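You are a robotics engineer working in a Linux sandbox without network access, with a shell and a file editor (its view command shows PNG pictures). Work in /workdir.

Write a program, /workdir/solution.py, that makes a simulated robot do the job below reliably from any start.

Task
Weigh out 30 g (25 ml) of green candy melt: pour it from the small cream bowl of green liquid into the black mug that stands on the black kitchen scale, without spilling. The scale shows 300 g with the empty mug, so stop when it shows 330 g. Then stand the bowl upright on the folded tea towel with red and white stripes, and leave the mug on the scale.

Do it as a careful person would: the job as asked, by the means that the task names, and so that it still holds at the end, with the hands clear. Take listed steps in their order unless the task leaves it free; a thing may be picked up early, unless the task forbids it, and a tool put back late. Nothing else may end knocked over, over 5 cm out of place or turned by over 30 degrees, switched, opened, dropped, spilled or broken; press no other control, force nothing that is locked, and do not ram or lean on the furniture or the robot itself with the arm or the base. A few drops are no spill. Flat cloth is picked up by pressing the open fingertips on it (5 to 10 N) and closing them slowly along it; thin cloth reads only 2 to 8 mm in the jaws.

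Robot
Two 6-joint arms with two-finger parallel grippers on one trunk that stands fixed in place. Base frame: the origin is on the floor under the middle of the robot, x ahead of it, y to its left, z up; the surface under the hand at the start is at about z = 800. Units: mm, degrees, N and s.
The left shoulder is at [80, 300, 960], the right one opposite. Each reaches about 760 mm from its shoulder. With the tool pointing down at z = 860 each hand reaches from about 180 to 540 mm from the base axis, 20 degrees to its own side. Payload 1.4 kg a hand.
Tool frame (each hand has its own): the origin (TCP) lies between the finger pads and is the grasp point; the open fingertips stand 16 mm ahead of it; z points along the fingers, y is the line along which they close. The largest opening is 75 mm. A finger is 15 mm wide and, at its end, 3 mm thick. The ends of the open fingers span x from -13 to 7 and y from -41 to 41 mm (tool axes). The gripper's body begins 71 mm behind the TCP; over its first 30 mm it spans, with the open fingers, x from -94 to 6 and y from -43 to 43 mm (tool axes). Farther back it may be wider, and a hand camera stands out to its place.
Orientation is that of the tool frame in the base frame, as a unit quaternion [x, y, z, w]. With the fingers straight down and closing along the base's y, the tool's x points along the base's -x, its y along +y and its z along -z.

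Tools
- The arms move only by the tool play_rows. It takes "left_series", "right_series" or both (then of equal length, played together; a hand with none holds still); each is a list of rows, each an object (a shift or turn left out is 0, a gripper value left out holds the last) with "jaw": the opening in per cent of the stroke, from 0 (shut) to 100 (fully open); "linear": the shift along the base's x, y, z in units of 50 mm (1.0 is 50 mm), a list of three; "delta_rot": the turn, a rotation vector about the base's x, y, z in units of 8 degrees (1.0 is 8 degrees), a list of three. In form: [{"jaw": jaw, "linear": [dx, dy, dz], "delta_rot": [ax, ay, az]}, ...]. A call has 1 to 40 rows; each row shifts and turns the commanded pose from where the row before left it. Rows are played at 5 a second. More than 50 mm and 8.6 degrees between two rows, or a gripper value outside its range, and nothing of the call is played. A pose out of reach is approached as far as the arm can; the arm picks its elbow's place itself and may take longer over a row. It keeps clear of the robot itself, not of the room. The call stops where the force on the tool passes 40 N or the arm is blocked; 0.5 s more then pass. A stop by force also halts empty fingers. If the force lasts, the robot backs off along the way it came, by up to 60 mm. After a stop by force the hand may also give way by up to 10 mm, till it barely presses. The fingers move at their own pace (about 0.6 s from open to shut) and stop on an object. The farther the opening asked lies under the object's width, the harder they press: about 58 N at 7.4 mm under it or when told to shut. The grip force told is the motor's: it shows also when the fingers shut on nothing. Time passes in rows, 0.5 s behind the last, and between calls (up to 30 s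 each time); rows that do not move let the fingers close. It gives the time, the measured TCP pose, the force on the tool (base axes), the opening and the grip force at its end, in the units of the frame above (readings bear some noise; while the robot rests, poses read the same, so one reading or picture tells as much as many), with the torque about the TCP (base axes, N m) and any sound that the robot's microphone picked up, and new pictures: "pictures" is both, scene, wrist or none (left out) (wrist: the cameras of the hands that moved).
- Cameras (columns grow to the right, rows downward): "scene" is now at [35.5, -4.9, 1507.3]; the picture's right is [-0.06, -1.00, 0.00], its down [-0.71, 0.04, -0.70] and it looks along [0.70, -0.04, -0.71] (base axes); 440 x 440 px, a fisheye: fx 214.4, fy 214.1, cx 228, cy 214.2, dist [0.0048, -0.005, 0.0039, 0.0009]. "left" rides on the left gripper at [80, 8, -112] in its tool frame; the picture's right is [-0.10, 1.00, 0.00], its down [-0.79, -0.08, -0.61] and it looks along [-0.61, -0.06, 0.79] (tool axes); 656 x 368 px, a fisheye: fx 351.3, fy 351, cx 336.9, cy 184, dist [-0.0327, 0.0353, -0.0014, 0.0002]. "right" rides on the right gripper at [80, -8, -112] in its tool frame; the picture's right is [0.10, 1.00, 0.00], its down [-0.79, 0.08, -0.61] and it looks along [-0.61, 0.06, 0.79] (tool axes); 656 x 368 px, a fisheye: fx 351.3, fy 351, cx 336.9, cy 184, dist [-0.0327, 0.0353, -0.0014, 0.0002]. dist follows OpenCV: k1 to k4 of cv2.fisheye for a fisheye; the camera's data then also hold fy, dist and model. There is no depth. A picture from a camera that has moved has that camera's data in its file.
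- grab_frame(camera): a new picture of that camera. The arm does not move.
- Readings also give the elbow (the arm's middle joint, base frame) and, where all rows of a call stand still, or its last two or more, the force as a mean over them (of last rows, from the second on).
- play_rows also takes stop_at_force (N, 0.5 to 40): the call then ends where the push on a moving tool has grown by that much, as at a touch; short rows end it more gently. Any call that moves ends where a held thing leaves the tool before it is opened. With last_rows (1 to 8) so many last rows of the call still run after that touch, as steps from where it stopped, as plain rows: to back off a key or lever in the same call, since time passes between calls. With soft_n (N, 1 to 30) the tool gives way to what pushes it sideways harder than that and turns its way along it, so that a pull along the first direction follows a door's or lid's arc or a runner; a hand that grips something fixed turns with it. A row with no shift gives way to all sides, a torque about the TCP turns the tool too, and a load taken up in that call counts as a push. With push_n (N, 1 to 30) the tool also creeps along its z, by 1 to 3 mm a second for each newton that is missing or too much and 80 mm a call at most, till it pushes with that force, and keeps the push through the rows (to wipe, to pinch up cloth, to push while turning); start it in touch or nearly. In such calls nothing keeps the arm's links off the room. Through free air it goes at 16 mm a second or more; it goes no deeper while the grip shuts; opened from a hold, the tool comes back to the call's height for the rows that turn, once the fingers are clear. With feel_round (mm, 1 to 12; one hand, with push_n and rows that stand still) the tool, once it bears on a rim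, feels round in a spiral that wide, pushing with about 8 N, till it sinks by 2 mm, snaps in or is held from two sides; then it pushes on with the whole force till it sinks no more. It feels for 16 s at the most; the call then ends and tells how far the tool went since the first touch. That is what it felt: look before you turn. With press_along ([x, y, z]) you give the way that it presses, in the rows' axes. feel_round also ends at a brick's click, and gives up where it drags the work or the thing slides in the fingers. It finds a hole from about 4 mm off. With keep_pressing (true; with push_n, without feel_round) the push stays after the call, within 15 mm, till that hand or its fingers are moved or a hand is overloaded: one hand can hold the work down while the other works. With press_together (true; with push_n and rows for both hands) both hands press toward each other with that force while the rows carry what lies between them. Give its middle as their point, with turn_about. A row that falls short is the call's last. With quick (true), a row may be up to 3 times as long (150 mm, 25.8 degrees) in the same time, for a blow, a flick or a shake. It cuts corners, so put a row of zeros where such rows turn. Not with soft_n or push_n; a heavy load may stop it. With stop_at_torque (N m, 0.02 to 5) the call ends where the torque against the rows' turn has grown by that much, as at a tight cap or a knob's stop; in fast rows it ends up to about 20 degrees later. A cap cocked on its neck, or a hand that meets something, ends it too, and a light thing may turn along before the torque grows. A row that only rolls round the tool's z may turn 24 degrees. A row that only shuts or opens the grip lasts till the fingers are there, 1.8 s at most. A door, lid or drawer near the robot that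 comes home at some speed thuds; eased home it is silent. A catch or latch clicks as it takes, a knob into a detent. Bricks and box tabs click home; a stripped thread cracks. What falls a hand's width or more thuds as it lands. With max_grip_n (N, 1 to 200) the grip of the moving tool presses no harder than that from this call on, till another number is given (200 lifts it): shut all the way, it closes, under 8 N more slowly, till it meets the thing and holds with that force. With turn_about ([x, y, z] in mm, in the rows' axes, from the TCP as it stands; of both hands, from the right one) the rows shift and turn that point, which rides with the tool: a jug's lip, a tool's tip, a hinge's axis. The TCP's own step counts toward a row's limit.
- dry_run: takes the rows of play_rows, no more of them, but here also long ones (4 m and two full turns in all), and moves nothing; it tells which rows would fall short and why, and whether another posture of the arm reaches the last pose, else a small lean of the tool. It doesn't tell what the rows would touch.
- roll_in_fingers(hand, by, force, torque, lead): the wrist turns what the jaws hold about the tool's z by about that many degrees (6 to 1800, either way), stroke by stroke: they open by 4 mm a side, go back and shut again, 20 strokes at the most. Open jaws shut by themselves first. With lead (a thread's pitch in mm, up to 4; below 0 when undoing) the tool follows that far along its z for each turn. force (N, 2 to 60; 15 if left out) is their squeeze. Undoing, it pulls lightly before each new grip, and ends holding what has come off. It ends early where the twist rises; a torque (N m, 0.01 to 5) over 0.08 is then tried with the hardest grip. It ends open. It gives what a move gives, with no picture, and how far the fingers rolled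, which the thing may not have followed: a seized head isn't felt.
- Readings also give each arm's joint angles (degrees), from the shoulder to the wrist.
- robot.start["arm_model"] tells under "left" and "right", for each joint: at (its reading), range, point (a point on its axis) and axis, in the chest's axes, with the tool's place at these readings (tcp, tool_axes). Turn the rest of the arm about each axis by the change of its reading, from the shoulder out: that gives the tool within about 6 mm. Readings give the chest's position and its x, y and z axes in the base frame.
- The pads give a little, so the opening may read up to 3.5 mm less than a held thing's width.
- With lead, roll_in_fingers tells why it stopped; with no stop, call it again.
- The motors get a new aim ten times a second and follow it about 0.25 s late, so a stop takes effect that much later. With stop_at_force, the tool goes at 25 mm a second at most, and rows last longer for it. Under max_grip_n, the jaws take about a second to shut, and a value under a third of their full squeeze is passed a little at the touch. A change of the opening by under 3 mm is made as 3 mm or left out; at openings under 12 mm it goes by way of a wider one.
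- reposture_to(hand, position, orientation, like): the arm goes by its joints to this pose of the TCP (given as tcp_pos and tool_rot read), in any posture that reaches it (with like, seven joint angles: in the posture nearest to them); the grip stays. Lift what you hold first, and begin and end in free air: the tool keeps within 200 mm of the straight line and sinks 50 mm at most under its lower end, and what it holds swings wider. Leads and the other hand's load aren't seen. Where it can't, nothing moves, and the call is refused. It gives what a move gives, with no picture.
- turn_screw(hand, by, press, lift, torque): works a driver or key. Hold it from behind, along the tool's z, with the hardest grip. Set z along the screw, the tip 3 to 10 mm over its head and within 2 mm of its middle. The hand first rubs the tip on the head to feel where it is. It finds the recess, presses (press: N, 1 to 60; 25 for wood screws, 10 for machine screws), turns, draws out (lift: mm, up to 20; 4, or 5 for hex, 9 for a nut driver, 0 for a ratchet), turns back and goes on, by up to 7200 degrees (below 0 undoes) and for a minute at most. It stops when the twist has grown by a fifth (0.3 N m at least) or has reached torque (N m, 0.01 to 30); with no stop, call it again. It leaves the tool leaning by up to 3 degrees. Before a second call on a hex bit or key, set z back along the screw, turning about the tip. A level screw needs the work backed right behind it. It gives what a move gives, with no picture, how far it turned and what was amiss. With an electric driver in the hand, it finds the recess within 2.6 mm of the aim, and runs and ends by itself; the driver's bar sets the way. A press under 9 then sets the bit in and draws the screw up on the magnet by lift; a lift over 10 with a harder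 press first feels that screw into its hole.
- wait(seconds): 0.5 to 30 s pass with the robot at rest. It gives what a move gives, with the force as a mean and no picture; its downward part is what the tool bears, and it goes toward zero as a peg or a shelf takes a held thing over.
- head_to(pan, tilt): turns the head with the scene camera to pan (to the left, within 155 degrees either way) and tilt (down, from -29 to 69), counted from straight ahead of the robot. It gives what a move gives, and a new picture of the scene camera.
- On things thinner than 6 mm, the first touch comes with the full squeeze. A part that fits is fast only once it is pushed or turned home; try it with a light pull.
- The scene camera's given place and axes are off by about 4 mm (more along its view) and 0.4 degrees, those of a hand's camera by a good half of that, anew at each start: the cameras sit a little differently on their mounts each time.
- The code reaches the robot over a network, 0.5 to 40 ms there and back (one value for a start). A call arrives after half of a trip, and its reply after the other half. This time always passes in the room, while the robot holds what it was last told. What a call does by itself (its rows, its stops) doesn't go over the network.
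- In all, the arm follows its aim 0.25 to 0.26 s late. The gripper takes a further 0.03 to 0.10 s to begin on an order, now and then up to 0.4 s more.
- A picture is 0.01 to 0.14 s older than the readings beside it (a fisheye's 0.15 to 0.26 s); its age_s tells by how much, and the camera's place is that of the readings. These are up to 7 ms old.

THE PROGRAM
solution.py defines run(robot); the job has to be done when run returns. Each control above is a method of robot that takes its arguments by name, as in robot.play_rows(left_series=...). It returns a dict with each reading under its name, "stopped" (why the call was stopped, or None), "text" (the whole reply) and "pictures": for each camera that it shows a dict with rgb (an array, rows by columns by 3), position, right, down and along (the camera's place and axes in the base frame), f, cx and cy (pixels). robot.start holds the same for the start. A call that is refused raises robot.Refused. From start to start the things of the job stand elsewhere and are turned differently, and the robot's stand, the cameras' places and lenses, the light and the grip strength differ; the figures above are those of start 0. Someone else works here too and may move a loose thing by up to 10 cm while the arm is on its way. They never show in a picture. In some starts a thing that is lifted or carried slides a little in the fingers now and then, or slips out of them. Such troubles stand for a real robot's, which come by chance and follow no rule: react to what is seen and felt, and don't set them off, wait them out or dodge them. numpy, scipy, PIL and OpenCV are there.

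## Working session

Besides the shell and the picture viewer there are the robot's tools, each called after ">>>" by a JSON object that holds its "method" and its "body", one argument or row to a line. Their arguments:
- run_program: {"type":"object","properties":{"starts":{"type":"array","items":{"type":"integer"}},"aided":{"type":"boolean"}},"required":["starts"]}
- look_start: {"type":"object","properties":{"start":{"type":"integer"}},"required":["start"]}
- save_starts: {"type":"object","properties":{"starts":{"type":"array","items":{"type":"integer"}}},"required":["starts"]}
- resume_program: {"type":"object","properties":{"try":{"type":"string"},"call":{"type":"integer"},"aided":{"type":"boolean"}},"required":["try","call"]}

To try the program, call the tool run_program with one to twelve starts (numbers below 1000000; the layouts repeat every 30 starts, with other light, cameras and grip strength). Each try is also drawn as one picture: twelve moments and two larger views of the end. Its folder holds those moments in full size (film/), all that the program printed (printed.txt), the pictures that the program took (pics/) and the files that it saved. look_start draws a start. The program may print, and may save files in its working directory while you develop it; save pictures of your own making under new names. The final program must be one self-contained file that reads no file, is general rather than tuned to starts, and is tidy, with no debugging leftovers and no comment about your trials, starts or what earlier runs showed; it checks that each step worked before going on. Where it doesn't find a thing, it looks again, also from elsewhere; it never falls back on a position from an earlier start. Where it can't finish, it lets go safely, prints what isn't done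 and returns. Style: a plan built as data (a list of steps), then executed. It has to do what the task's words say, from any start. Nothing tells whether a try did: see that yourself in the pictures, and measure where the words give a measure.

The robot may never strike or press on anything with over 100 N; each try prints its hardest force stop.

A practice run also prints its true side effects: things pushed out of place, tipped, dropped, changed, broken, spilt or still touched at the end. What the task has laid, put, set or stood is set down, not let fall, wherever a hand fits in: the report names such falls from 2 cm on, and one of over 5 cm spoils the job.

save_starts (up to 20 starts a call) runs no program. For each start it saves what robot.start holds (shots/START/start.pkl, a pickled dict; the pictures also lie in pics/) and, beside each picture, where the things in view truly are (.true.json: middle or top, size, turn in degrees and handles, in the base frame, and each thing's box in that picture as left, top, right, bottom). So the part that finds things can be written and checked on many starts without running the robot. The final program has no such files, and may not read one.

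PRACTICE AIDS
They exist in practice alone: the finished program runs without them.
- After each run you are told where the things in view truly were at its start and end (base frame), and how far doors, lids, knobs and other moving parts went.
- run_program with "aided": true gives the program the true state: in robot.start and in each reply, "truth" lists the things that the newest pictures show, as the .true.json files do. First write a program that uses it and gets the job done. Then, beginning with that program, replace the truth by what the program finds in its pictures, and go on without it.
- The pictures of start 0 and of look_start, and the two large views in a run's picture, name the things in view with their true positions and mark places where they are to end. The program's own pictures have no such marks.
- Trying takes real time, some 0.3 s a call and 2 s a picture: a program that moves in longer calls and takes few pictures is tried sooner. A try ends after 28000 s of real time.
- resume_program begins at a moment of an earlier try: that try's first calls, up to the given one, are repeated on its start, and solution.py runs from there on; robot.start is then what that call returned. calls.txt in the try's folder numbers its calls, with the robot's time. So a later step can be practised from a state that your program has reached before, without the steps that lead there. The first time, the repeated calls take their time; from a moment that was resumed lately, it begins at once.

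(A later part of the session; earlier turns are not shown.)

```bash
cd /workdir; head -16 runs/020_start135/log.txt | cut -c1-200; echo; sed -n '3,75p' runs/020_start148/log.txt | cut -c1-190
```

```text
2 swing left p [300.4 398.8 999.8] lag [-0.4  1.2  0.2] q4 105 w 75.0 F [3.4, 0.6, 2.5]
4 swing right p [ 301.4 -398.9  999.6] lag [-1.4 -1.1  0.4] q4 105 w 75.0 F [3.4, 0.4, 1.7]
5 survey bowl [ 586. -108.  839.] mug [ 354. -190.  913.] towel [301.8  79.5 817. ] scale [ 336. -192.  818.] [[823.0, 78.0, 992.0, 38.0], [658.0, -230.0, 950.0, 38.0]]
grasp left 42 -8
6 swing left p [508.   -5.7 993.1] lag [-0.6 -2.6 -5.6] q4 55 w 75.0 F [0.2, 0.7, 0.0]
9 bowl 32 fit 0.48 at [ 579.6 -128.5  864. ] d [ -6.4 -20.5  25. ] tilt [-1.2  3.8] [ 580.  -129.8  844.6] [([587.0, -118.0, 820.0], -172.0, 0)]
## Could not pick up the bowl: the bowl does not stand where it was seen.
11 swing left p [302.5 400.3 999.6] lag [-2.5 -0.3  0.4] q4 105 w 75.0 F [4.3, 1.1, 2.0]
12 survey bowl [ 588. -108.  839.] mug [ 354. -192.  913.] towel [301.6  80.1 817. ] scale [ 338. -192.  818.] [[827.0, 78.0, 989.0, 38.0], [659.0, -231.0, 951.0, 38.0]]
grasp left 42 -8
13 swing left p [508.7  -5.2 992.1] lag [ 0.5 -3.3 -4.6] q4 54 w 75.0 F [-3.0, 2.8, -0.9]
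16 bowl 32 fit 0.51 at [ 579.1 -127.8  864.4] d [ -8.9 -19.8  25.4] tilt [-1.5  3.5] [ 579.6 -129.   844.9] [([587.0, -118.0, 820.0], -172.0, 0)]
## Could not pick up the bowl: the bowl does not stand where it was seen.
18 swing left p [301.8 400.1 998.7] lag [-1.8 -0.1  1.3] q4 106 w 75.0 F [1.4, 0.7, 0.8]
19 survey bowl [ 588. -108.  839.] mug [ 354. -192.  913.] towel [301.6  79.8 817. ] scale [ 338. -192.  818.] [[827.0, 78.0, 989.0, 38.0], [659.0, -231.0, 951.0, 38.0]]
grasp left 42 -8

5 survey bowl [708. -32. 839.] mug [ 456. -244.  913.] towel [413.9  88.9 817. ] scale [ 438. -242.  818.] [[919.0, 26.0, 989.0, 38.0], [759.0, -282.0, 951.0, 38.0]]
grasp right 48 -8
6 swing right p [ 591.9 -114.7  989.8] lag [ 2.6  3.4 -2.8] q4 43 w 75.1 F [-2.2, -0.7, 0.4]
9 bowl 32 fit 0.42 at [701.2 -46.9 829.9] d [ -6.8 -14.9  -9.1] tilt [ 3.4 -0.3] [700.1 -46.9 810.5] [([709.0, -42.0, 820.0], -45.0, 0)]
10 nudge right p [685.4 -84.3 849.1] lag [ 1.4 -1.5 -4.6] q4 50 w 33.6 F [6.4, 1.9, 1.5]
12 bowl 14 fit 0.51 at [709.5 -44.3 828.8] d [ 8.3  2.6 -1.2] tilt [2.7 0.5] [708.6 -44.5 809.3] [([709.0, -42.0, 820.0], -45.0, 0)]
13 nudge right p [702.  -78.3 820.4] lag [ 0.3  1.5 -7.9] q4 40 w 33.6 F [-3.6, -2.0, 1.1]
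15 bowl 12 fit 0.52 at [712.5 -39.2 828. ] d [ 3.   5.1 -0.8] tilt [-0.1  1.3] [712.5 -39.7 808.5] [([709.0, -42.0, 820.0], -45.0, 0)]
16 trim right p [699.8 -72.8 817.5] lag [-1.3  1.8 -6.4] q4 40 w 33.6 F [-12.0, -5.3, 0.5]
18 bowl 12 fit 0.58 at [716.8 -38.1 827.4] d [ 4.3  1.1 -0.6] tilt [0.6 1.1] [716.6 -38.5 807.9] [([709.0, -42.0, 820.0], -45.0, 0)]
19 nudge right p [714.4 -71.  818.6] lag [-1.3  1.7 -6.8] q4 35 w 33.6 F [-6.3, -2.2, 0.6]
21 bowl 12 fit 0.54 at [717.6 -37.7 827.1] d [ 0.8  0.4 -0.2] tilt [2.  2.6] [716.9 -38.6 807.7] [([709.0, -42.0, 820.0], -45.0, 0)]
22 set_jaws right p [714.4 -70.3 818.7] lag [-1.3  1.  -6.9] q4 35 w 8.1 F [-4.1, -3.0, 0.9]
24 t45 HELD fit 0.43 w 8.1 depth 25.2 lean 49.6 slope 21.2 tilt 3.3 d [5.1 4.  1.4] [([709.0, -42.0, 820.0], -45.0, 0)]
27 t50 HELD fit 0.50 w 8.1 depth 22.8 lean 51.5 slope 19.9 tilt 1.5 d [-0.8 -0.2  0.1] [([709.0, -41.0, 839.0], -45.0, 1)]
28 t55.0 carry tilt 0.0/4.4 err [ -5.3  -0.9 -23.3] sag [ 3.4  0.8 21.1] w 2.0 q4 46
30 t56 HELD fit 0.38 w 2.0 depth 11.7 lean 56.1 slope 20.3 tilt 8.4 d [ -6.7   4.9 -10. ] [([652.0, -53.0, 972.0], -61.0, 3)]
31 t64.1 carry tilt 0.0/1.5 err [-1.2 -1.   2.1] sag [0. 0. 8.] w 2.0 q4 119
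32 t65.8 carry tilt 3.0/3.4 err [-4.7 -1.3  2.2] sag [3.2 0.7 6.8] w 2.0 q4 125
33 t67.3 carry tilt 3.0/3.4 err [-2.5 -0.6  3.4] sag [4.9 1.1 4.8] w 2.0 q4 128
35 t68 HELD fit 0.37 w 2.0 depth 10.5 lean 57.7 slope 16.4 tilt 7.7 d [-9.   3.8 -8.5] [([411.0, -339.0, 953.0], -58.0, 6)]
35 mug_ 30 fit 0.56 at [ 460.4 -242.6  899.5] d [  4.4   1.4 -13.5] tilt [ 4.2 -1. ]  [([453.0, -268.0, 865.0], -90.0, 0)]
36 t72.5 carry tilt 3.0/4.4 err [-6.8 -0.  -6.5] sag [9.2 1.1 8.6] w 2.0 q4 127
37 swing left p [ 329.5 -158.4  923.8] lag [-0.8 -4.4 -1.3] q4 91 w 75.1 F [0.4, 1.5, 0.0]
39 -> 300
41 -> 300
stream to 326
43 t85.3 carry tilt 8.0/7.6 err [0.3 2.  2. ] sag [9.2 1.1 8.6] w 2.0 q4 126 -> 341
45 t86.6 carry tilt 0.0/2.3 err [1.7 0.6 1.2] sag [9.2 1.1 8.6] w 2.0 q4 126
48 -> 300
50 -> 300
stream to 326
52 t96.0 carry tilt 8.0/7.9 err [3.6 0.3 2.2] sag [ 4.9 -0.4  6.5] w 2.0 q4 126 -> 362
54 t97.3 carry tilt 0.0/2.5 err [-2.   0.3 -0.7] sag [ 4.9 -0.4  6.5] w 2.0 q4 127
57 -> 300
59 -> 300
stream to 326
61 t106.4 carry tilt 8.0/7.1 err [0.9 1.3 1. ] sag [ 4.9 -0.4  6.5] w 2.0 q4 127 -> 422
63 t107.7 carry tilt 0.0/2.1 err [-1.8 -0.9  1.6] sag [6.2 0.2 5.1] w 2.0 q4 127
66 -> 300
68 -> 300
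stream to 326
70 t116.9 carry tilt 8.0/7.5 err [1.1 1.  0.8] sag [6.2 0.2 5.1] w 2.0 q4 127 -> 368
72 t118.2 carry tilt 0.0/2.3 err [-0.5 -0.3 -1. ] sag [6.2 0.2 5.1] w 2.0 q4 127
75 -> 300
77 -> 300
stream to 326
79 t127.3 carry tilt 8.0/7.1 err [1.9 0.9 0.4] sag [6.2 0.2 5.1] w 2.0 q4 127 -> 458
81 t128.6 carry tilt 0.0/2.2 err [-0.1 -0.1 -0.4] sag [6.2 0.2 5.1] w 2.0 q4 127
84 -> 300
86 -> 300
stream to 326
88 t137.8 carry tilt 8.0/7.0 err [1.5 2.1 0.3] sag [6.2 0.2 5.1] w 2.0 q4 127 -> 420
90 t139.1 carry tilt 0.0/2.1 err [-0.  -0.6 -0.3] sag [6.2 0.2 5.1] w 2.0 q4 127
93 -> 300
95 -> 300
stream to 326
97 t148.2 carry tilt 8.0/7.6 err [2.2 0.8 0.7] sag [ 4.5 -1.   5. ] w 2.0 q4 127 -> 400
99 t149.5 carry tilt 0.0/2.0 err [-0.5 -0.7  0.6] sag [ 4.5 -1.   5. ] w 2.0 q4 127
102 -> 300
104 -> 300
stream to 326
106 t158.7 carry tilt 8.0/7.6 err [0.7 0.  0.5] sag [ 4.5 -1.   5. ] w 2.0 q4 127 -> 459
108 t160.0 carry tilt 0.0/1.9 err [-0.8 -0.9  0.8] sag [ 4.5 -1.   5. ] w 2.0 q4 127
111 -> 300
113 -> 300
stream to 326
115 t169.2 carry tilt 8.0/7.1 err [0.6 0.1 0.6] sag [ 4.5 -1.   5. ] w 2.0 q4 127 -> 444
117 t170.5 carry tilt 0.0/2.0 err [-1.1 -1.  -0.7] sag [ 4.5 -1.   5. ] w 2.0 q4 127
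120 -> 300
122 -> 300
stream to 326
124 t179.8 carry tilt 8.0/7.4 err [1.6 0.5 0.7] sag [ 4.5 -1.   5. ] w 2.0 q4 127 -> 449
```

```bash
cd /workdir; wc -l src/*; cat src/a_base.py src/b_see.py
```

```text
  184 src/a_base.py
  199 src/b_see.py
  110 src/c_scene.py
  106 src/d_read.py
  124 src/e_arm.py
  220 src/f_plan.py
  416 src/g_job.py
 1359 total
"""Weighs green candy melt into the mug on the scale and stands the bowl on the tea towel.

One hand pinches the bowl's rim and pours; the camera of the other reads the scale.
Lengths are in mm and angles in degrees; a pose is a 4 x 4 matrix.
"""
import collections
import copy
import functools
import itertools
import math

import cv2
import numpy as np
from scipy.spatial.transform import Rotation as Rot

EMPTY_GRAMS, WANTED_GRAMS = 300, 330

TABLE = 800.0
BOWL_R, BOWL_H, WALL_SLOPE = 40.5, 39.0, 19.5
BOWL_PROFILE = np.array([[40.5, -1.5], [39.3, -6], [37.85, -11], [35.8, -16],
                         [33.4, -21.5], [30.2, -27], [27.3, -30.5], [22, -34]])
MUG_R, MUG_H = 39.0, 95.0
SCALE_SIZE, SCALE_H = (220, 170), 18.0
DISPLAY_SIZE, DISPLAY_X = (24, 62), -86.0
TOWEL_SIDE, TOWEL_H = 160.0, 17.0
CANDLE_R = 38.0

UP = np.array([0.0, 0.0, 1.0])


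class Setback(Exception):
    """A step did not work out."""


# ---------------------------------------------------------------- geometry

def unit(v):
    v = np.asarray(v, float)
    return v / np.linalg.norm(v)


def turn(axis, degrees):
    x, y, z = unit(axis)
    k = np.array([[0, -z, y], [z, 0, -x], [-y, x, 0]])
    a = math.radians(degrees)
    return np.eye(3) + math.sin(a) * k + (1 - math.cos(a)) * k @ k


def rotvec(R):
    return np.degrees(Rot.from_matrix(R).as_rotvec())


def from_rotvec(v):
    return Rot.from_rotvec(np.radians(v)).as_matrix()


def pose(p=(0, 0, 0), R=np.eye(3)):
    T = np.eye(4)
    T[:3, 3], T[:3, :3] = p, R
    return T


def level(p, yaw):
    return pose(p, turn(UP, yaw))


def shifted(T, d):
    return pose(T[:3, 3] + d, T[:3, :3])


def apply(T, points):
    return np.asarray(points, float) @ T[:3, :3].T + T[:3, 3]


def blend(A, B, share):
    v = rotvec(B[:3, :3] @ A[:3, :3].T)
    return pose(A[:3, 3] + share * (B[:3, 3] - A[:3, 3]), from_rotvec(share * v) @ A[:3, :3])


def gap(A, B):
    """Distance and angle between two poses."""
    return np.linalg.norm(B[:3, 3] - A[:3, 3]), np.linalg.norm(rotvec(B[:3, :3] @ A[:3, :3].T))


def heading(a, b):
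    return math.degrees(math.atan2(b[1] - a[1], b[0] - a[0]))


def along(yaw):
    return turn(UP, yaw)[:, 0]


def circle(r, z=0.0, n=72):
    a = (np.arange(n) + 0.5) * 2 * np.pi / n
    return np.stack([r * np.cos(a), r * np.sin(a), np.full(n, z)], 1)


def pointing_down(yaw, pitch):
    """Tool axes with the fingers pitched forward from straight down."""
    return turn(UP, yaw) @ turn([0, 1, 0], -pitch) @ np.diag([-1.0, 1.0, -1.0])


class Kinematics:
    """One arm's six moving joints, from the robot's arm model."""
    MOVING = [0, 1, 3, 4, 5, 6]

    def __init__(self, start, hand):
        model = start["arm_model"][hand]
        chest = pose(start["chest position"], np.array(start["chest axes"], float).T)
        self.at = np.array(model["at"])[self.MOVING]
        self.low, self.high = np.array(model["range"])[self.MOVING].T
        self.points = apply(chest, np.array(model["point"])[self.MOVING])
        self.axes = np.array([unit(chest[:3, :3] @ model["axis"][i]) for i in self.MOVING])
        self.tool = chest @ pose(model["tcp"], np.array(model["tool_axes"]).T)
        self.tool[:3, :3] = Rot.from_matrix(self.tool[:3, :3]).as_matrix()
        self.shoulder = self.points[0]
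        self.side = 1 if hand == "left" else -1

    def chain(self, q):
        """The tool's pose, and a point on and the way of each joint's axis."""
        T, points, axes = np.eye(4), [], []
        for point, axis, angle in zip(self.points, self.axes, q - self.at):
            points.append(apply(T, point))
            axes.append(T[:3, :3] @ axis)
            R = turn(axis, angle)
            T = T @ pose(point - R @ point, R)
        return T @ self.tool, np.array(points), np.array(axes)

    def forward(self, q):
        return self.chain(q)[0]

    def inverse(self, goal, q, rounds=40):
        """Joint angles near q for a tool pose, and by how much they miss it."""
        for _ in range(rounds):
            T, points, axes = self.chain(q)
            error = np.r_[goal[:3, 3] - T[:3, 3], 200 * np.radians(rotvec(goal[:3, :3] @ T[:3, :3].T))]
            if np.linalg.norm(error) < 0.05:
                break
            J = np.vstack([np.cross(axes, T[:3, 3] - points).T, 200 * axes.T])
            step = np.degrees(J.T @ np.linalg.solve(J @ J.T + 25 * np.eye(6), error))
            q = np.clip(q + step * 20 / max(np.abs(step).max(), 20), self.low, self.high)
        return q, float(np.linalg.norm(error))


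class Camera:
    """A fisheye picture with its place; `free` marks the pixels that nothing known hides."""

    def __init__(self, picture):
        self.rgb = picture["rgb"]
        self.p = np.array(picture["position"], float)
        self.R = Rot.from_matrix(np.array([picture[k] for k in ("right", "down", "along")], float).T).as_matrix()
        self.f = np.array([picture["f"], picture.get("fy", picture["f"])], float)
        self.c = np.array([picture["cx"], picture["cy"]], float)
        self.k = np.array(picture.get("dist", np.zeros(4)), float)
        self.free = np.pad(np.ones(np.subtract(self.rgb.shape[:2], 6), np.float32), 3)

    def placed(self, T):
        cam = copy.copy(self)
        cam.p, cam.R, cam.free = T[:3, 3], T[:3, :3], self.free.copy()
        return cam

    def bend(self, angle):
        return angle * np.polyval(np.r_[self.k[::-1], 1], angle * angle)

    def project(self, points):
        v = (np.asarray(points, float) - self.p) @ self.R
        r = np.hypot(v[..., 0], v[..., 1]) + 1e-12
        return v[..., :2] * (self.bend(np.arctan2(r, v[..., 2])) / r)[..., None] * self.f + self.c

    def rays(self, uv):
        m = (np.asarray(uv, float) - self.c) / self.f
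        angle = bent = np.hypot(m[..., 0], m[..., 1]) + 1e-12
        for _ in range(8):
            angle = angle - (self.bend(angle) - bent)
        return np.concatenate([m * (np.sin(angle) / bent)[..., None], np.cos(angle)[..., None]], -1) @ self.R.T

    def on_level(self, uv, z):
        rays = self.rays(uv)
        return self.p + rays * ((z - self.p[2]) / rays[..., 2])[..., None]

    def hide_behind(self, corners):
        hull = cv2.convexHull(self.project(corners).round().astype(np.int32))
        cv2.fillConvexPoly(self.free, hull, 0)
        cv2.polylines(self.free, [hull], True, 0, 7)


# ---------------------------------------------------------------- outlines in a hand's picture

FINGER = np.array([[-44.5, 0, -40.5], [-6.5, 0, 14.4], [6.8, 0, 14],
                   [6.8, 2.5, 13.1], [6.8, 7.2, -13.4], [6.8, 21.1, -46.5]])


def sample(img, uv):
    uv = np.asarray(uv, np.float32)
    flat = uv.reshape(-1, uv.shape[-2], 2)
    out = cv2.remap(img, flat[..., 0], flat[..., 1], cv2.INTER_LINEAR, borderMode=cv2.BORDER_REPLICATE)
    return out.reshape(uv.shape[:-1] + img.shape[2:])


def log_colour(rgb, blur=0.7):
    return np.log(cv2.GaussianBlur(rgb.astype(np.float32), (0, 0), blur) + 12)


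def edge_layers(rgb):
    """Log red, green and blue, a greenness that is freed of the room's colour cast, and smoothness."""
    colour = log_colour(rgb)
    green = colour[..., 1] - colour[..., 0]
    green = green - np.median(green[rgb.max(2) > 40]) - 0.3
    yellow = (rgb[..., 0] > 150) & (rgb[..., 1] > 130)
    green = np.where(yellow, np.minimum(green, -0.1), green)
    rough = cv2.GaussianBlur(np.hypot(*np.gradient(colour.mean(2))), (0, 0), 2)
    return np.dstack([colour, green, np.clip(1.6 - rough / 0.06, 0.1, 1)]).astype(np.float32)


def fingers(width):
    """The corners of both fingers in the tool frame."""
    return [FINGER * [1, s, 1] + [0, s * width / 2, 0] for s in (-1, 1)]


def camera_shift(cam, width):
    """How far a hand's camera, given in the tool frame, sits off its place, from the fingers' outline."""
    points, ways = [], []
    for corners in fingers(width):
        for a, b, n in zip(corners, corners[1:], (12, 3, 1, 8, 9)):
            points += [a + (i + 0.5) / n * (b - a) for i in range(n)]
            ways += [unit(b - a)] * n
    points = np.array(points)
    t = cam.project(points + 0.1 * np.array(ways)) - cam.project(points)
    normals = np.c_[t[:, 1], -t[:, 0]] / np.linalg.norm(t, axis=1)[:, None]
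    best = np.zeros(3)
    for step, count, blur, half in ((0.8, 9, 1.3, 2.0), (0.25, 5, 0.7, 1.0)):
        g = np.arange(-count, count + 1) * step
        grid = best + np.stack(np.meshgrid(g, g, 1.4 * g), -1).reshape(-1, 3)
        img = np.sqrt(cv2.GaussianBlur(cam.rgb.astype(np.float32), (0, 0), blur))
        uv = cam.project(points - grid[:, None])
        edge = np.linalg.norm(sample(img, uv + half * normals) - sample(img, uv - half * normals), axis=-1)
        best = grid[(np.sqrt(edge).mean(1) - 0.0004 * (grid ** 2).sum(1)).argmax()]
    return best


def rim_contour(eye, radius, tube, sign):
    """Points and normals of a round rim's outer (sign 1) or inner (-1) outline, and how near each is to the eye."""
    middle, out = circle(radius, -tube), circle(1.0)
    normals = np.cross(np.cross(UP, out), middle - eye)
    normals *= -sign / np.linalg.norm(normals, axis=1)[:, None]
    return middle + tube * normals, normals, (out @ eye) / np.hypot(*eye[:2])


def belly_contour(eye, flank):
    """Points and normals of the outline of the bowl's outer wall on one flank (1 or -1)."""
    radii, heights = BOWL_PROFILE.T
    z = np.linspace(heights[0] - 1, heights[-1] + 0.5, 30)
    r, slope = np.interp(-z, -heights, radii), np.interp(-z, -heights, np.gradient(radii, heights))
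    cosine = (r + slope * (eye[2] - z)) / np.hypot(*eye[:2])
    z, r, slope, cosine = (v[abs(cosine) < 1] for v in (z, r, slope, cosine))
    a = math.atan2(eye[1], eye[0]) + flank * np.arccos(cosine)
    normals = np.c_[np.cos(a), np.sin(a), -slope] / np.hypot(1, slope)[:, None]
    return np.c_[r * np.cos(a), r * np.sin(a), z], normals


def any_edge(inside, outside, deep):
    return 0.8 * np.linalg.norm((inside - outside)[..., :3], axis=-1)


def wall_edge(inside, outside, deep):
    return np.minimum(any_edge(inside, outside, deep), 0.8) * deep[..., 4] ** 2


def bright_edge(inside, outside, deep):
    return 1.3 * (inside - outside)[..., :3].mean(-1)


def far_rim_edge(inside, outside, deep):
    return bright_edge(inside, outside, deep) * np.clip((0.04 - np.maximum(inside, outside)[..., 3]) / 0.12, 0, 1)


def edge_to_green(inside, outside, deep):
    return 0.8 * (outside - inside)[..., 3] + 0.4 * (inside - outside)[..., 0]


def bowl_outline(eye):
    """The bowl's outline, seen from eye in its frame, as parts of (points, normals, kind of edge)."""
    parts = [(*belly_contour(eye, flank), wall_edge) for flank in (-1, 1)]
    points, normals, near = rim_contour(eye, BOWL_R - 1.3, 1.3, -1)
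    if eye[2] < 0.06 * np.linalg.norm(eye):
        return parts + [(points[near > 0.35], normals[near > 0.35], wall_edge)]
    parts.append((points[near > 0.25], normals[near > 0.25], edge_to_green))
    points, normals, near = rim_contour(eye, BOWL_R - 1.3, 1.3, 1)
    return parts + [(points[near < 0.25], normals[near < 0.25], far_rim_edge)]


def mug_outline(eye):
    points, normals, near = rim_contour(eye, MUG_R - 1.6, 1.0, 1)
    return [(points[near > 0.1], normals[near > 0.1], bright_edge),
            (points[near < 0.1], normals[near < 0.1], any_edge),
            (*rim_contour(eye, MUG_R - 1.6, 1.0, -1)[:2], bright_edge)]


def drawn(cam, T, outline):
    """An outline's parts at pose T as (points, their pixels, normals in the picture, kind of edge)."""
    for points, normals, kind in outline(apply(np.linalg.inv(T), cam.p)):
        if len(points):
            uv = cam.project(apply(T, points))
            n = cam.project(apply(T, points + 0.1 * normals)) - uv
            yield points, uv, n / (np.linalg.norm(n, axis=1)[:, None] + 1e-12), kind


def edge_strength(cam, layers, uv, n, kind, half):
    return kind(*(sample(layers, uv + d * n) for d in (-half, half, -7))) * sample(cam.free, uv)


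def search_outline(cam, layers, T, outline, span):
    """The likeliest places of an outline within span of T."""
    layers = cv2.GaussianBlur(layers, (0, 0), 1.2)
    away, middle = np.linalg.norm(T[:3, 3] - cam.p), cam.project(T[:3, 3])
    pixels = span / away * cam.f[0]
    s = np.linspace(-pixels, pixels, 2 * math.ceil(pixels / 2.5) + 1)
    grid = np.stack(np.meshgrid(s, s), -1).reshape(-1, 2)
    found = []
    for far in away * np.exp(np.linspace(-span, span, 2 * math.ceil(span / away / 0.035) + 1) / away):
        score = sum(np.clip(edge_strength(cam, layers, uv[::2] + grid[:, None], n[::2], kind, 2.0), -0.2, 0.5).sum(1)
                    for _, uv, n, kind in drawn(cam, pose(cam.p + cam.rays(middle) * far, T[:3, :3]), outline))
        found.append((score.max(), pose(cam.p + cam.rays(middle + grid[score.argmax()]) * far, T[:3, :3])))
    return [M for _, M in sorted(found, key=lambda f: -f[0])[:4]]


def fit_outline(cam, layers, T, outline, prior):
    """The pose near T at which a round thing's outline lies best on the edges, and how well its parts do."""
    def moved(x):
        return pose(T[:3, 3] + x[:3], from_rotvec(T[:3, :2] @ x[3:]) @ T[:3, :3])

    def miss(M):
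        return ((cam.project(apply(M, points)) - edges) * normals).sum(1)

    for reach in (7, 5, 3, 2.5):
        s, parts = np.arange(-reach, reach + 0.01, 0.25), []
        for points, uv, n, kind in drawn(cam, T, outline):
            e = edge_strength(cam, layers, uv[:, None] + s[:, None] * n[:, None], n[:, None], kind, 1.0)
            k = (e * np.exp(-0.5 * (s / reach) ** 2)).argmax(1)
            seen = sample(cam.free, uv) > 0.9
            parts.append((points, uv + s[k, None] * n, n, np.clip(e[np.arange(len(k)), k] / 0.4, 0, 1) * seen, seen))
        points, edges, normals, weight, seen = map(np.concatenate, zip(*parts))
        for _ in range(4):
            trust = weight / np.hypot(1, 4 * miss(T) / reach)
            here, *near = (np.r_[trust * miss(M), prior(M)] for M in [T, *map(moved, 0.01 * np.eye(5))])
            T = moved(np.linalg.lstsq((near - here).T / 0.01, -here, rcond=None)[0])
    good = np.minimum(2 * weight, 1) * np.exp(-0.5 * miss(T) ** 2)
    cuts = np.cumsum([len(part[0]) for part in parts])[:-1]
    shares = [g.sum() / max(v.sum(), 0.7 * len(v)) for g, v in zip(np.split(good, cuts), np.split(seen, cuts))]
    return T, float(np.prod(shares) ** (1 / len(shares)))


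def best_fit(cam, guesses, outline, span, prior):
    layers = edge_layers(cam.rgb)
    seeds = guesses + [M for T in guesses for M in search_outline(cam, layers, T, outline, span)]
    fits = [fit_outline(cam, layers, M, outline, prior) for M in seeds]
    return max(fits, key=lambda f: f[1] - 0.005 * (prior(f[0]) ** 2).sum())


def locate(cam, T, outline, span, tilt=2.0):
    """Pose and fit (0 to 1) of a round thing expected within span of T and tilted from it by about tilt."""
    def prior(M):
        return np.r_[np.degrees(M[:3, 2] - T[:3, 2]) / tilt, 2 * (M[:3, 3] - T[:3, 3]) / span]

    return best_fit(cam, [T], outline, span, prior)


def locate_held(cam, T, tool):
    """Pose and fit of the bowl, which may have slid from T along the flat of the fingers."""
    def prior(M):
        tipped, moved = (M[:3, 2:] - T[:3, 2:]).T @ tool[:3, :3]
        return np.r_[np.degrees(tipped) / [6, 2, 6], moved / [6, 2, 6]]

    tips = apply(tool, [0, 0, 8])
    turns = [turn(tool[:3, 1], angle) for angle in (0, -6, 6, 12)]
    return best_fit(cam, [pose(tips - R @ tips, R) @ T for R in turns], bowl_outline, 10, prior)


def shows_green(cam, bowl):
    """Whether the opening of a bowl at this pose looks green, and what lies round it doesn't."""
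    green = edge_layers(cam.rgb)[..., 3]
    inside, around = (sample(green, cam.project(apply(bowl, circle(r)))) for r in (20, BOWL_R + 6))
    return np.mean(inside > -0.12) > 0.6 and np.mean(around > 0.05) < 0.12
```

```bash
cd /workdir; cat src/g_job.py
```

```text
# ---------------------------------------------------------------- the job

HEAD_POSES = [(0, 50), (0, 62), (-18, 45), (18, 45)]
GOOD_BOWL_FIT, GOOD_HELD_FIT, GOOD_MUG_FIT = 0.38, 0.45, 0.42
LOOSE_DEPTH = 10.0
ROUNDS, PORTIONS = 8, 14


class Job:
    """The steps of the job, and what is known so far."""

    def __init__(self, robot):
        self.link = Link(robot)
        self.arms = [Arm(self.link, hand) for hand in ("left", "right")]
        self.bowl = self.mug = self.scale = self.towel = None
        self.holder = self.viewer = self.grams = None
        self.grip = self.grip_width = self.home = self.pour_yaw = self.display = None
        self.candles, self.bad_views = [], []
        self.sag = np.zeros(3)
        self.flow_tilt = DRY_TILT
        self.weighed = False

    # -- what is known

    def posts(self):
        plate = [[*apply(self.scale, [x, 0, 0]), SCALE_SIZE[1] / 2 + 5] for x in (-30, 30)]
        return self.candles + plate + [[*self.mug, MUG_R]]

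    def over_towel(self, point):
        return np.abs(apply(np.linalg.inv(self.towel), point)[:2]).max() < TOWEL_SIDE / 2 - 30

    def bowl_is_wanted(self):
        return not self.holder and not (self.weighed and self.over_towel(self.bowl))

    def held_pose(self):
        return self.holder.pose @ np.linalg.inv(self.grip)

    def has_slid(self):
        return abs(self.holder.width - self.grip_width) > 0.15

    # -- looking round

    def park_free_hands(self):
        if self.holder and self.holder.width < 0.6:
            self.holder = None
        for arm in self.arms:
            if arm is not self.holder:
                if arm is not self.viewer:
                    if arm.width < 30:
                        arm.set_jaws([45] * 3)
                    arm.rise()
                arm.park()
        self.viewer = self.display = None

    def hold_aside(self):
        self.raise_bowl()
        self.carry(plan_aside(self.holder.kin, self.grip, self.held_pose()), 80)

    def survey(self):
        for pan, tilt in HEAD_POSES:
            cam = Camera(self.link.call("head_to", pan=pan, tilt=tilt)["pictures"]["scene"])
            towel, scale = find_towel(cam), find_scale(cam)
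            mug = None if scale is None else find_mug(cam, scale)
            bowl = None if towel is None else find_bowl(cam, towel[2, 3], towel[:3, 3], TOWEL_SIDE / 2)
            if bowl is None:
                bowl = self.bowl if self.holder else find_bowl(cam, TABLE, np.array([450, 0]), 430)
            found = {"towel": towel, "scale": scale, "mug": mug, "bowl": bowl}
            missing = [name for name, place in found.items() if place is None]
            if not missing:
                self.towel, self.scale, self.mug, self.bowl = towel, scale, mug, bowl
                self.candles = self.candles if self.holder else find_candles(cam)
                return
        raise Setback("cannot see the " + " or the ".join(missing))

    # -- taking the bowl

    def sight_bowl(self, arm, expected, span):
        """The pose of the standing bowl, from the hand's camera."""
        cam = arm.look()
        bowl, fit = locate(cam, expected, bowl_outline, span)
        from_above = unit(cam.p - bowl[:3, 3])[2] > 0.25
        if fit < GOOD_BOWL_FIT or gap(bowl, expected)[0] > span or from_above and not shows_green(cam, bowl):
            raise Setback("the bowl does not stand where it was seen")
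        return bowl

    def pick_up(self):
        arm, lean, yaw = plan_grasp(self.arms, self.bowl, self.mug, self.posts())
        high, look = approach(arm.kin, level(self.bowl + 8 * UP, yaw), lean)[:2]
        arm.swing(trace(arm.kin, [high])[0])
        arm.line(look)
        bowl = self.sight_bowl(arm, level(self.bowl, yaw), 32)
        lean = bent_elbow_lean(arm, bowl, lean, 6)
        arm.nudge(approach(arm.kin, bowl, lean)[2], 40, jaws=[45])
        bowl = self.sight_bowl(arm, level(bowl[:3, 3], yaw), 14)
        grip = pinch(arm.kin.side, bent_elbow_lean(arm, bowl, lean, 3))
        for _ in range(3):
            bowl = self.straddle_rim(arm, bowl, yaw, grip)
            if self.shut_on_rim(arm, bowl, pinch_depth(grip) - 5):
                self.home = level(bowl[:3, 3], yaw)
                return self.lift_off()
        raise Setback("the fingers did not get a firm hold of the bowl's wall")

    def straddle_rim(self, arm, bowl, yaw, grip):
        """Brings the open fingers astride the rim, and gives the bowl's pose as last seen."""
        arm.nudge(shifted(bowl @ grip, 1.5 * UP), 25)
        for tries in range(10):
            bowl = self.sight_bowl(arm, level(bowl[:3, 3], yaw), 12)
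            shift = (bowl @ grip)[:3, 3] - arm.pose[:3, 3]
            ahead, across, up = shift @ bowl[:3, :3]
            slack = 1 + 0.1 * max(0, tries - 2)
            if abs(across) < 2.3 * slack and -1.8 * slack < up < 3.5 * slack and abs(ahead) < 6:
                return bowl
            if abs(ahead + 0.7 * up) > 5:
                arm.nudge(bowl @ grip, 15)
            else:
                arm.trim(0.8 * shift, bowl[:3, 0])
        raise Setback("the fingers did not get astride the rim")

    def shut_on_rim(self, arm, bowl, least_depth):
        """Shuts the fingers slowly, and opens them again unless they have the wall deep between them."""
        arm.set_jaws([38, 31, 24, 17, 10, 0, 0, 0, 0])
        held, fit = locate_held(arm.look(), bowl, arm.pose)
        grip = np.linalg.inv(held if fit > GOOD_HELD_FIT else bowl) @ arm.pose
        if 1.5 < arm.width < 12 and pinch_depth(grip) > least_depth:
            self.holder, self.grip, self.grip_width, self.sag = arm, grip, arm.width, np.zeros(3)
            return True
        arm.set_jaws([12, 20, 28, 36, 45, 45])
        return False

    def lift_off(self):
        """Lifts from the shoulder, so that the bowl is not dragged."""
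        arm, ground = self.holder, self.holder.pose[2, 3]
        for step in [[0, -4.5, -0.5, -1, 0, 0]] + [[0, -1.5, 0, 0, 0, 0]] * 5:
            arm.line(arm.kin.forward(arm.q_aim + step), 40)
            if arm.pose[2, 3] > ground + 20:
                break
        self.follow_bowl()
        self.check_firm()
        self.raise_bowl()

    # -- carrying it

    def check_hold(self):
        if self.holder.width < 0.6:
            raise Setback("the bowl has slipped out of the fingers")

    def follow_bowl(self):
        """Looks where the bowl now sits in the fingers, and gives the picture."""
        arm = self.holder
        cam = arm.look()
        self.check_hold()
        bowl, fit = locate_held(cam, self.held_pose(), arm.pose)
        if fit > GOOD_HELD_FIT:
            self.grip = np.linalg.inv(bowl) @ arm.pose
        self.grip_width = arm.width
        return cam

    def check_firm(self):
        """Puts the bowl down for a new hold if it has slid to the fingertips."""
        if self.has_slid():
            self.follow_bowl()
        if pinch_depth(self.grip) > LOOSE_DEPTH:
            return
        if np.linalg.norm((self.held_pose() - self.home)[:2, 3]) < 100:
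            self.stand_bowl(self.home, 10)
        else:
            self.park_free_hands()
            self.raise_bowl()
            self.set_on_towel()
        self.flow_tilt = max(DRY_TILT, self.flow_tilt - 8)
        raise Setback("the bowl slid in the fingers and was put down for a new hold")

    def steer(self, bowl, speed, spin=20):
        """Takes the held bowl to a pose, and learns how far the arm falls short for the next move."""
        goal = bowl @ self.grip
        if gap(self.holder.pose, goal)[0] > 100:
            self.sag = 8 * UP
        self.holder.line(shifted(goal, self.sag), speed, spin)
        self.check_hold()
        miss = goal[:3, 3] - self.holder.pose[:3, 3]
        if np.linalg.norm(miss) > 3:
            self.sag = np.clip(self.sag + 0.6 * miss, -30, 30)

    def carry(self, bowl, speed, spin=20):
        if self.has_slid():
            self.follow_bowl()
        self.steer(bowl, speed, spin)

    def raise_bowl(self):
        """Levels the bowl and raises it over all that stands near, drawing it in if the arm is stretched."""
        kin, now = self.holder.kin, self.held_pose()
        back = np.clip(np.linalg.norm((now[:3, 3] - kin.shoulder)[:2]) - 520, 0, 65)
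        spot = now[:3, 3] - back * along(heading(kin.shoulder, now[:3, 3]))
        self.carry(level([spot[0], spot[1], CARRY_HEIGHT], heading(np.zeros(2), now[:2, 0])), 60)

    def bring_to_mug(self):
        arm = self.holder
        self.check_firm()
        self.pour_yaw = cheapest(pour_headings(arm.kin, self.grip, self.mug), "tip the bowl over the mug")[0]
        peek = plan_peek(arm, self.grip, self.mug, self.pour_yaw)
        self.carry(level(peek[:3, 3] + 45 * UP, self.pour_yaw), 80)
        self.carry(shifted(peek, 15 * UP), 40, 8)
        self.carry(peek, 30)
        cam = self.follow_bowl()
        self.check_firm()
        cam.hide_behind(apply(self.held_pose(), BOWL_HULL))
        mug, fit = locate(cam, pose(self.mug), mug_outline, 30, tilt=3.0)
        if fit < GOOD_MUG_FIT or np.linalg.norm(mug[:3, 3] - self.mug) > 30:
            raise Setback("the mug does not stand where it was seen")
        self.mug = mug[:3, 3]
        self.carry(shifted(self.pour_pose(PEEK_TILT), 10 * UP), 40)

    # -- weighing

    def pour_pose(self, tilt):
        return pour_pose(self.mug, self.pour_yaw, self.holder.kin.side, tilt)

    def read_scale(self):
        return self.display.read(self.viewer.look(settle=False))

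    def steady_grams(self):
        """What the scale shows once it has stopped changing, or None where it can't be read."""
        last = None
        for _ in range(5):
            self.link.call("wait", seconds=1.0)
            grams = self.read_scale()
            if grams is not None and grams == last and EMPTY_GRAMS - 3 <= grams < EMPTY_GRAMS + 150:
                return grams
            last = grams
        return None

    def change_view(self):
        """Brings the free hand's camera to a new place over the display."""
        arm, kin = next(arm for arm in self.arms if arm is not self.holder), self.holder.kin
        tipping = [self.pour_pose(tilt) for tilt in (0, 25, 50)]
        others = np.vstack([balls(kin, kin.inverse(B @ self.grip, self.holder.q)[0]) for B in tipping]
                           + [[*apply(B, -10 * UP), BOWL_R + 3] for B in tipping])
        if self.viewer:
            arm.park()
        face = self.scale @ pose([DISPLAY_X, 0, 0])
        q = plan_view(arm, face[:3, 3], others, self.posts() + handle_posts(self.mug), self.bad_views)
        self.viewer, self.display = arm, Display(face)
        arm.swing(q)

    def give_up_view(self):
        self.bad_views.append(self.viewer.q_aim)
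        self.display = None

    def weigh(self):
        """Reads the resting scale, from other places where glare or an arm is in the way."""
        for _ in range(4):
            if self.display is None:
                self.change_view()
            grams = self.steady_grams()
            if grams is not None:
                self.grams = grams
                return
            self.give_up_view()
        raise Setback("cannot read the scale")

    def stream(self, goal):
        """Tips the bowl bit by bit, ever more gently, until the scale is about to show the goal.

        While the melt runs in, the display can jump either way. Only its rises count, so the portion errs low.
        """
        tilt, shown, counted, history, unread = self.flow_tilt, self.grams, self.grams, [], 0
        self.steer(self.pour_pose(tilt), 30, 12)
        while not self.has_slid():
            self.steer(self.pour_pose(tilt), 30, 15)
            self.flow_tilt = tilt
            grams, now = self.read_scale(), self.link.readings["clock"]
            if grams is None:
                unread += 1
                if unread > 1:
                    return self.give_up_view()
                continue
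            counted += grams - shown if grams >= shown else 1
            shown, history, unread = grams, history[-3:] + [(now, counted)], 0
            flow = (counted - history[0][1]) / max(now - history[0][0], 0.5)
            missing = goal - counted
            if missing <= 0.9 * flow:
                return
            if flow < min(1.8, 0.2 + 0.1 * missing):
                if tilt >= FULL_TILT and flow == 0:
                    raise Setback("no more runs out of the bowl")
                tilt = min(FULL_TILT, tilt + (1.5 if counted <= EMPTY_GRAMS else 0.7 if missing > 4 else 0.5))

    def stop_stream(self):
        self.steer(shifted(self.pour_pose(max(0, self.flow_tilt - 16)), 6 * UP), 60, 25)
        self.flow_tilt = max(DRY_TILT, self.flow_tilt - 1.5)
        self.link.call("wait", seconds=3.0)

    def pour(self):
        """Pours most of the melt, then tops up; after each portion it reads the resting scale."""
        for _ in range(PORTIONS):
            if self.grams >= WANTED_GRAMS:
                break
            self.check_firm()
            try:
                self.stream(WANTED_GRAMS - (4 if WANTED_GRAMS - self.grams > 15 else 0))
            finally:
                self.stop_stream()
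            self.weigh()
        self.carry(shifted(self.pour_pose(0), 25 * UP), 40, 12)
        self.weigh()
        if self.grams < WANTED_GRAMS - 1:
            raise Setback(f"the scale shows only {self.grams} g")
        self.weighed = True

    # -- setting it down

    def check_towel(self):
        if towel_has_moved(Camera(self.link.call("grab_frame", camera="scene")["pictures"]["scene"]), self.towel):
            raise Setback("the towel does not lie where it was seen")

    def hover_over(self, place):
        self.carry(shifted(place, (max(self.held_pose()[2, 3], FREE_HEIGHT + 10) - place[2, 3]) * UP), 80)
        self.carry(shifted(place, 60 * UP), 60)

    def stand_bowl(self, place, doubt):
        """Lowers the bowl until the arm no longer follows, within doubt of the place's height, and lets go."""
        arm, free_lag = self.holder, math.inf
        self.carry(shifted(place, 30 * UP), 40)
        for _ in range(16):
            arm.line(shifted(arm.aim, -4 * UP), 15)
            self.check_hold()
            lag = arm.pose[2, 3] - arm.aim[2, 3]
            free_lag = min(free_lag, lag)
            if lag > free_lag + 7 and self.held_pose()[2, 3] < place[2, 3] + doubt:
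                break
        else:
            raise Setback("the bowl does not touch down")
        arm.set_jaws([12, 20, 28, 36, 45, 45])
        self.holder = None
        arm.line(shifted(arm.aim, 50 * UP), 40)

    def set_on_towel(self):
        self.check_towel()
        self.follow_bowl()
        place = plan_set_down(self.holder.kin, self.grip, self.towel[:3, 3], self.posts() + handle_posts(self.mug))
        self.hover_over(place)
        self.check_towel()
        self.stand_bowl(place, 22)

    def put_back(self):
        self.raise_bowl()
        self.hover_over(self.home)
        self.stand_bowl(self.home, 10)

    def check_result(self):
        if not self.over_towel(self.bowl):
            raise Setback("the bowl does not stand on the towel")
        if self.grams > WANTED_GRAMS + 2:
            print(f"Not as asked: the scale shows {self.grams} g, more than {WANTED_GRAMS} g.")
        else:
            print(f"Done: the scale shows {self.grams} g and the bowl stands on the towel.")

    def let_go_safely(self):
        """Stands a held bowl on the towel, or else where it came from, and takes the hands away."""
        for action in (self.park_free_hands, lambda: self.holder and self.set_on_towel(),
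                       lambda: self.holder and self.put_back(), self.park_free_hands):
            try:
                action()
            except Setback as setback:
                print(f"While letting go: {setback}.")


Step = collections.namedtuple("Step", "goal action needed", defaults=[lambda: True])


def build_plan(job):
    def unweighed():
        return not job.weighed

    def holding():
        return job.holder

    return [
        Step("take the free hands out of the way", job.park_free_hands),
        Step("hold the bowl out of the view", job.hold_aside, holding),
        Step("find the bowl, the scale, the mug and the towel", job.survey),
        Step("pick up the bowl", job.pick_up, job.bowl_is_wanted),
        Step("bring the bowl over the mug", job.bring_to_mug, unweighed),
        Step("read the scale", job.weigh, unweighed),
        Step(f"pour until the scale shows {WANTED_GRAMS} g", job.pour, unweighed),
        Step("take the watching hand away", job.park_free_hands),
        Step("stand the bowl on the towel", job.set_on_towel, holding),
        Step("take the hands away", job.park_free_hands),
        Step("look at the result", job.survey),
        Step("check the result", job.check_result),
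    ]


def execute(plan):
    """Runs the steps that are still needed, and gives the one that failed, or None."""
    for step in plan:
        try:
            if step.needed():
                step.action()
        except Setback as setback:
            print(f"Could not {step.goal}: {setback}.")
            return step
    return None


def run(robot):
    job = Job(robot)
    plan = build_plan(job)
    for _ in range(ROUNDS):
        failed = execute(plan)
        if failed is None:
            return
    job.let_go_safely()
    print(f"Not done: {failed.goal}." + ("" if job.weighed else f" The {WANTED_GRAMS - EMPTY_GRAMS} g are not weighed out."))
```

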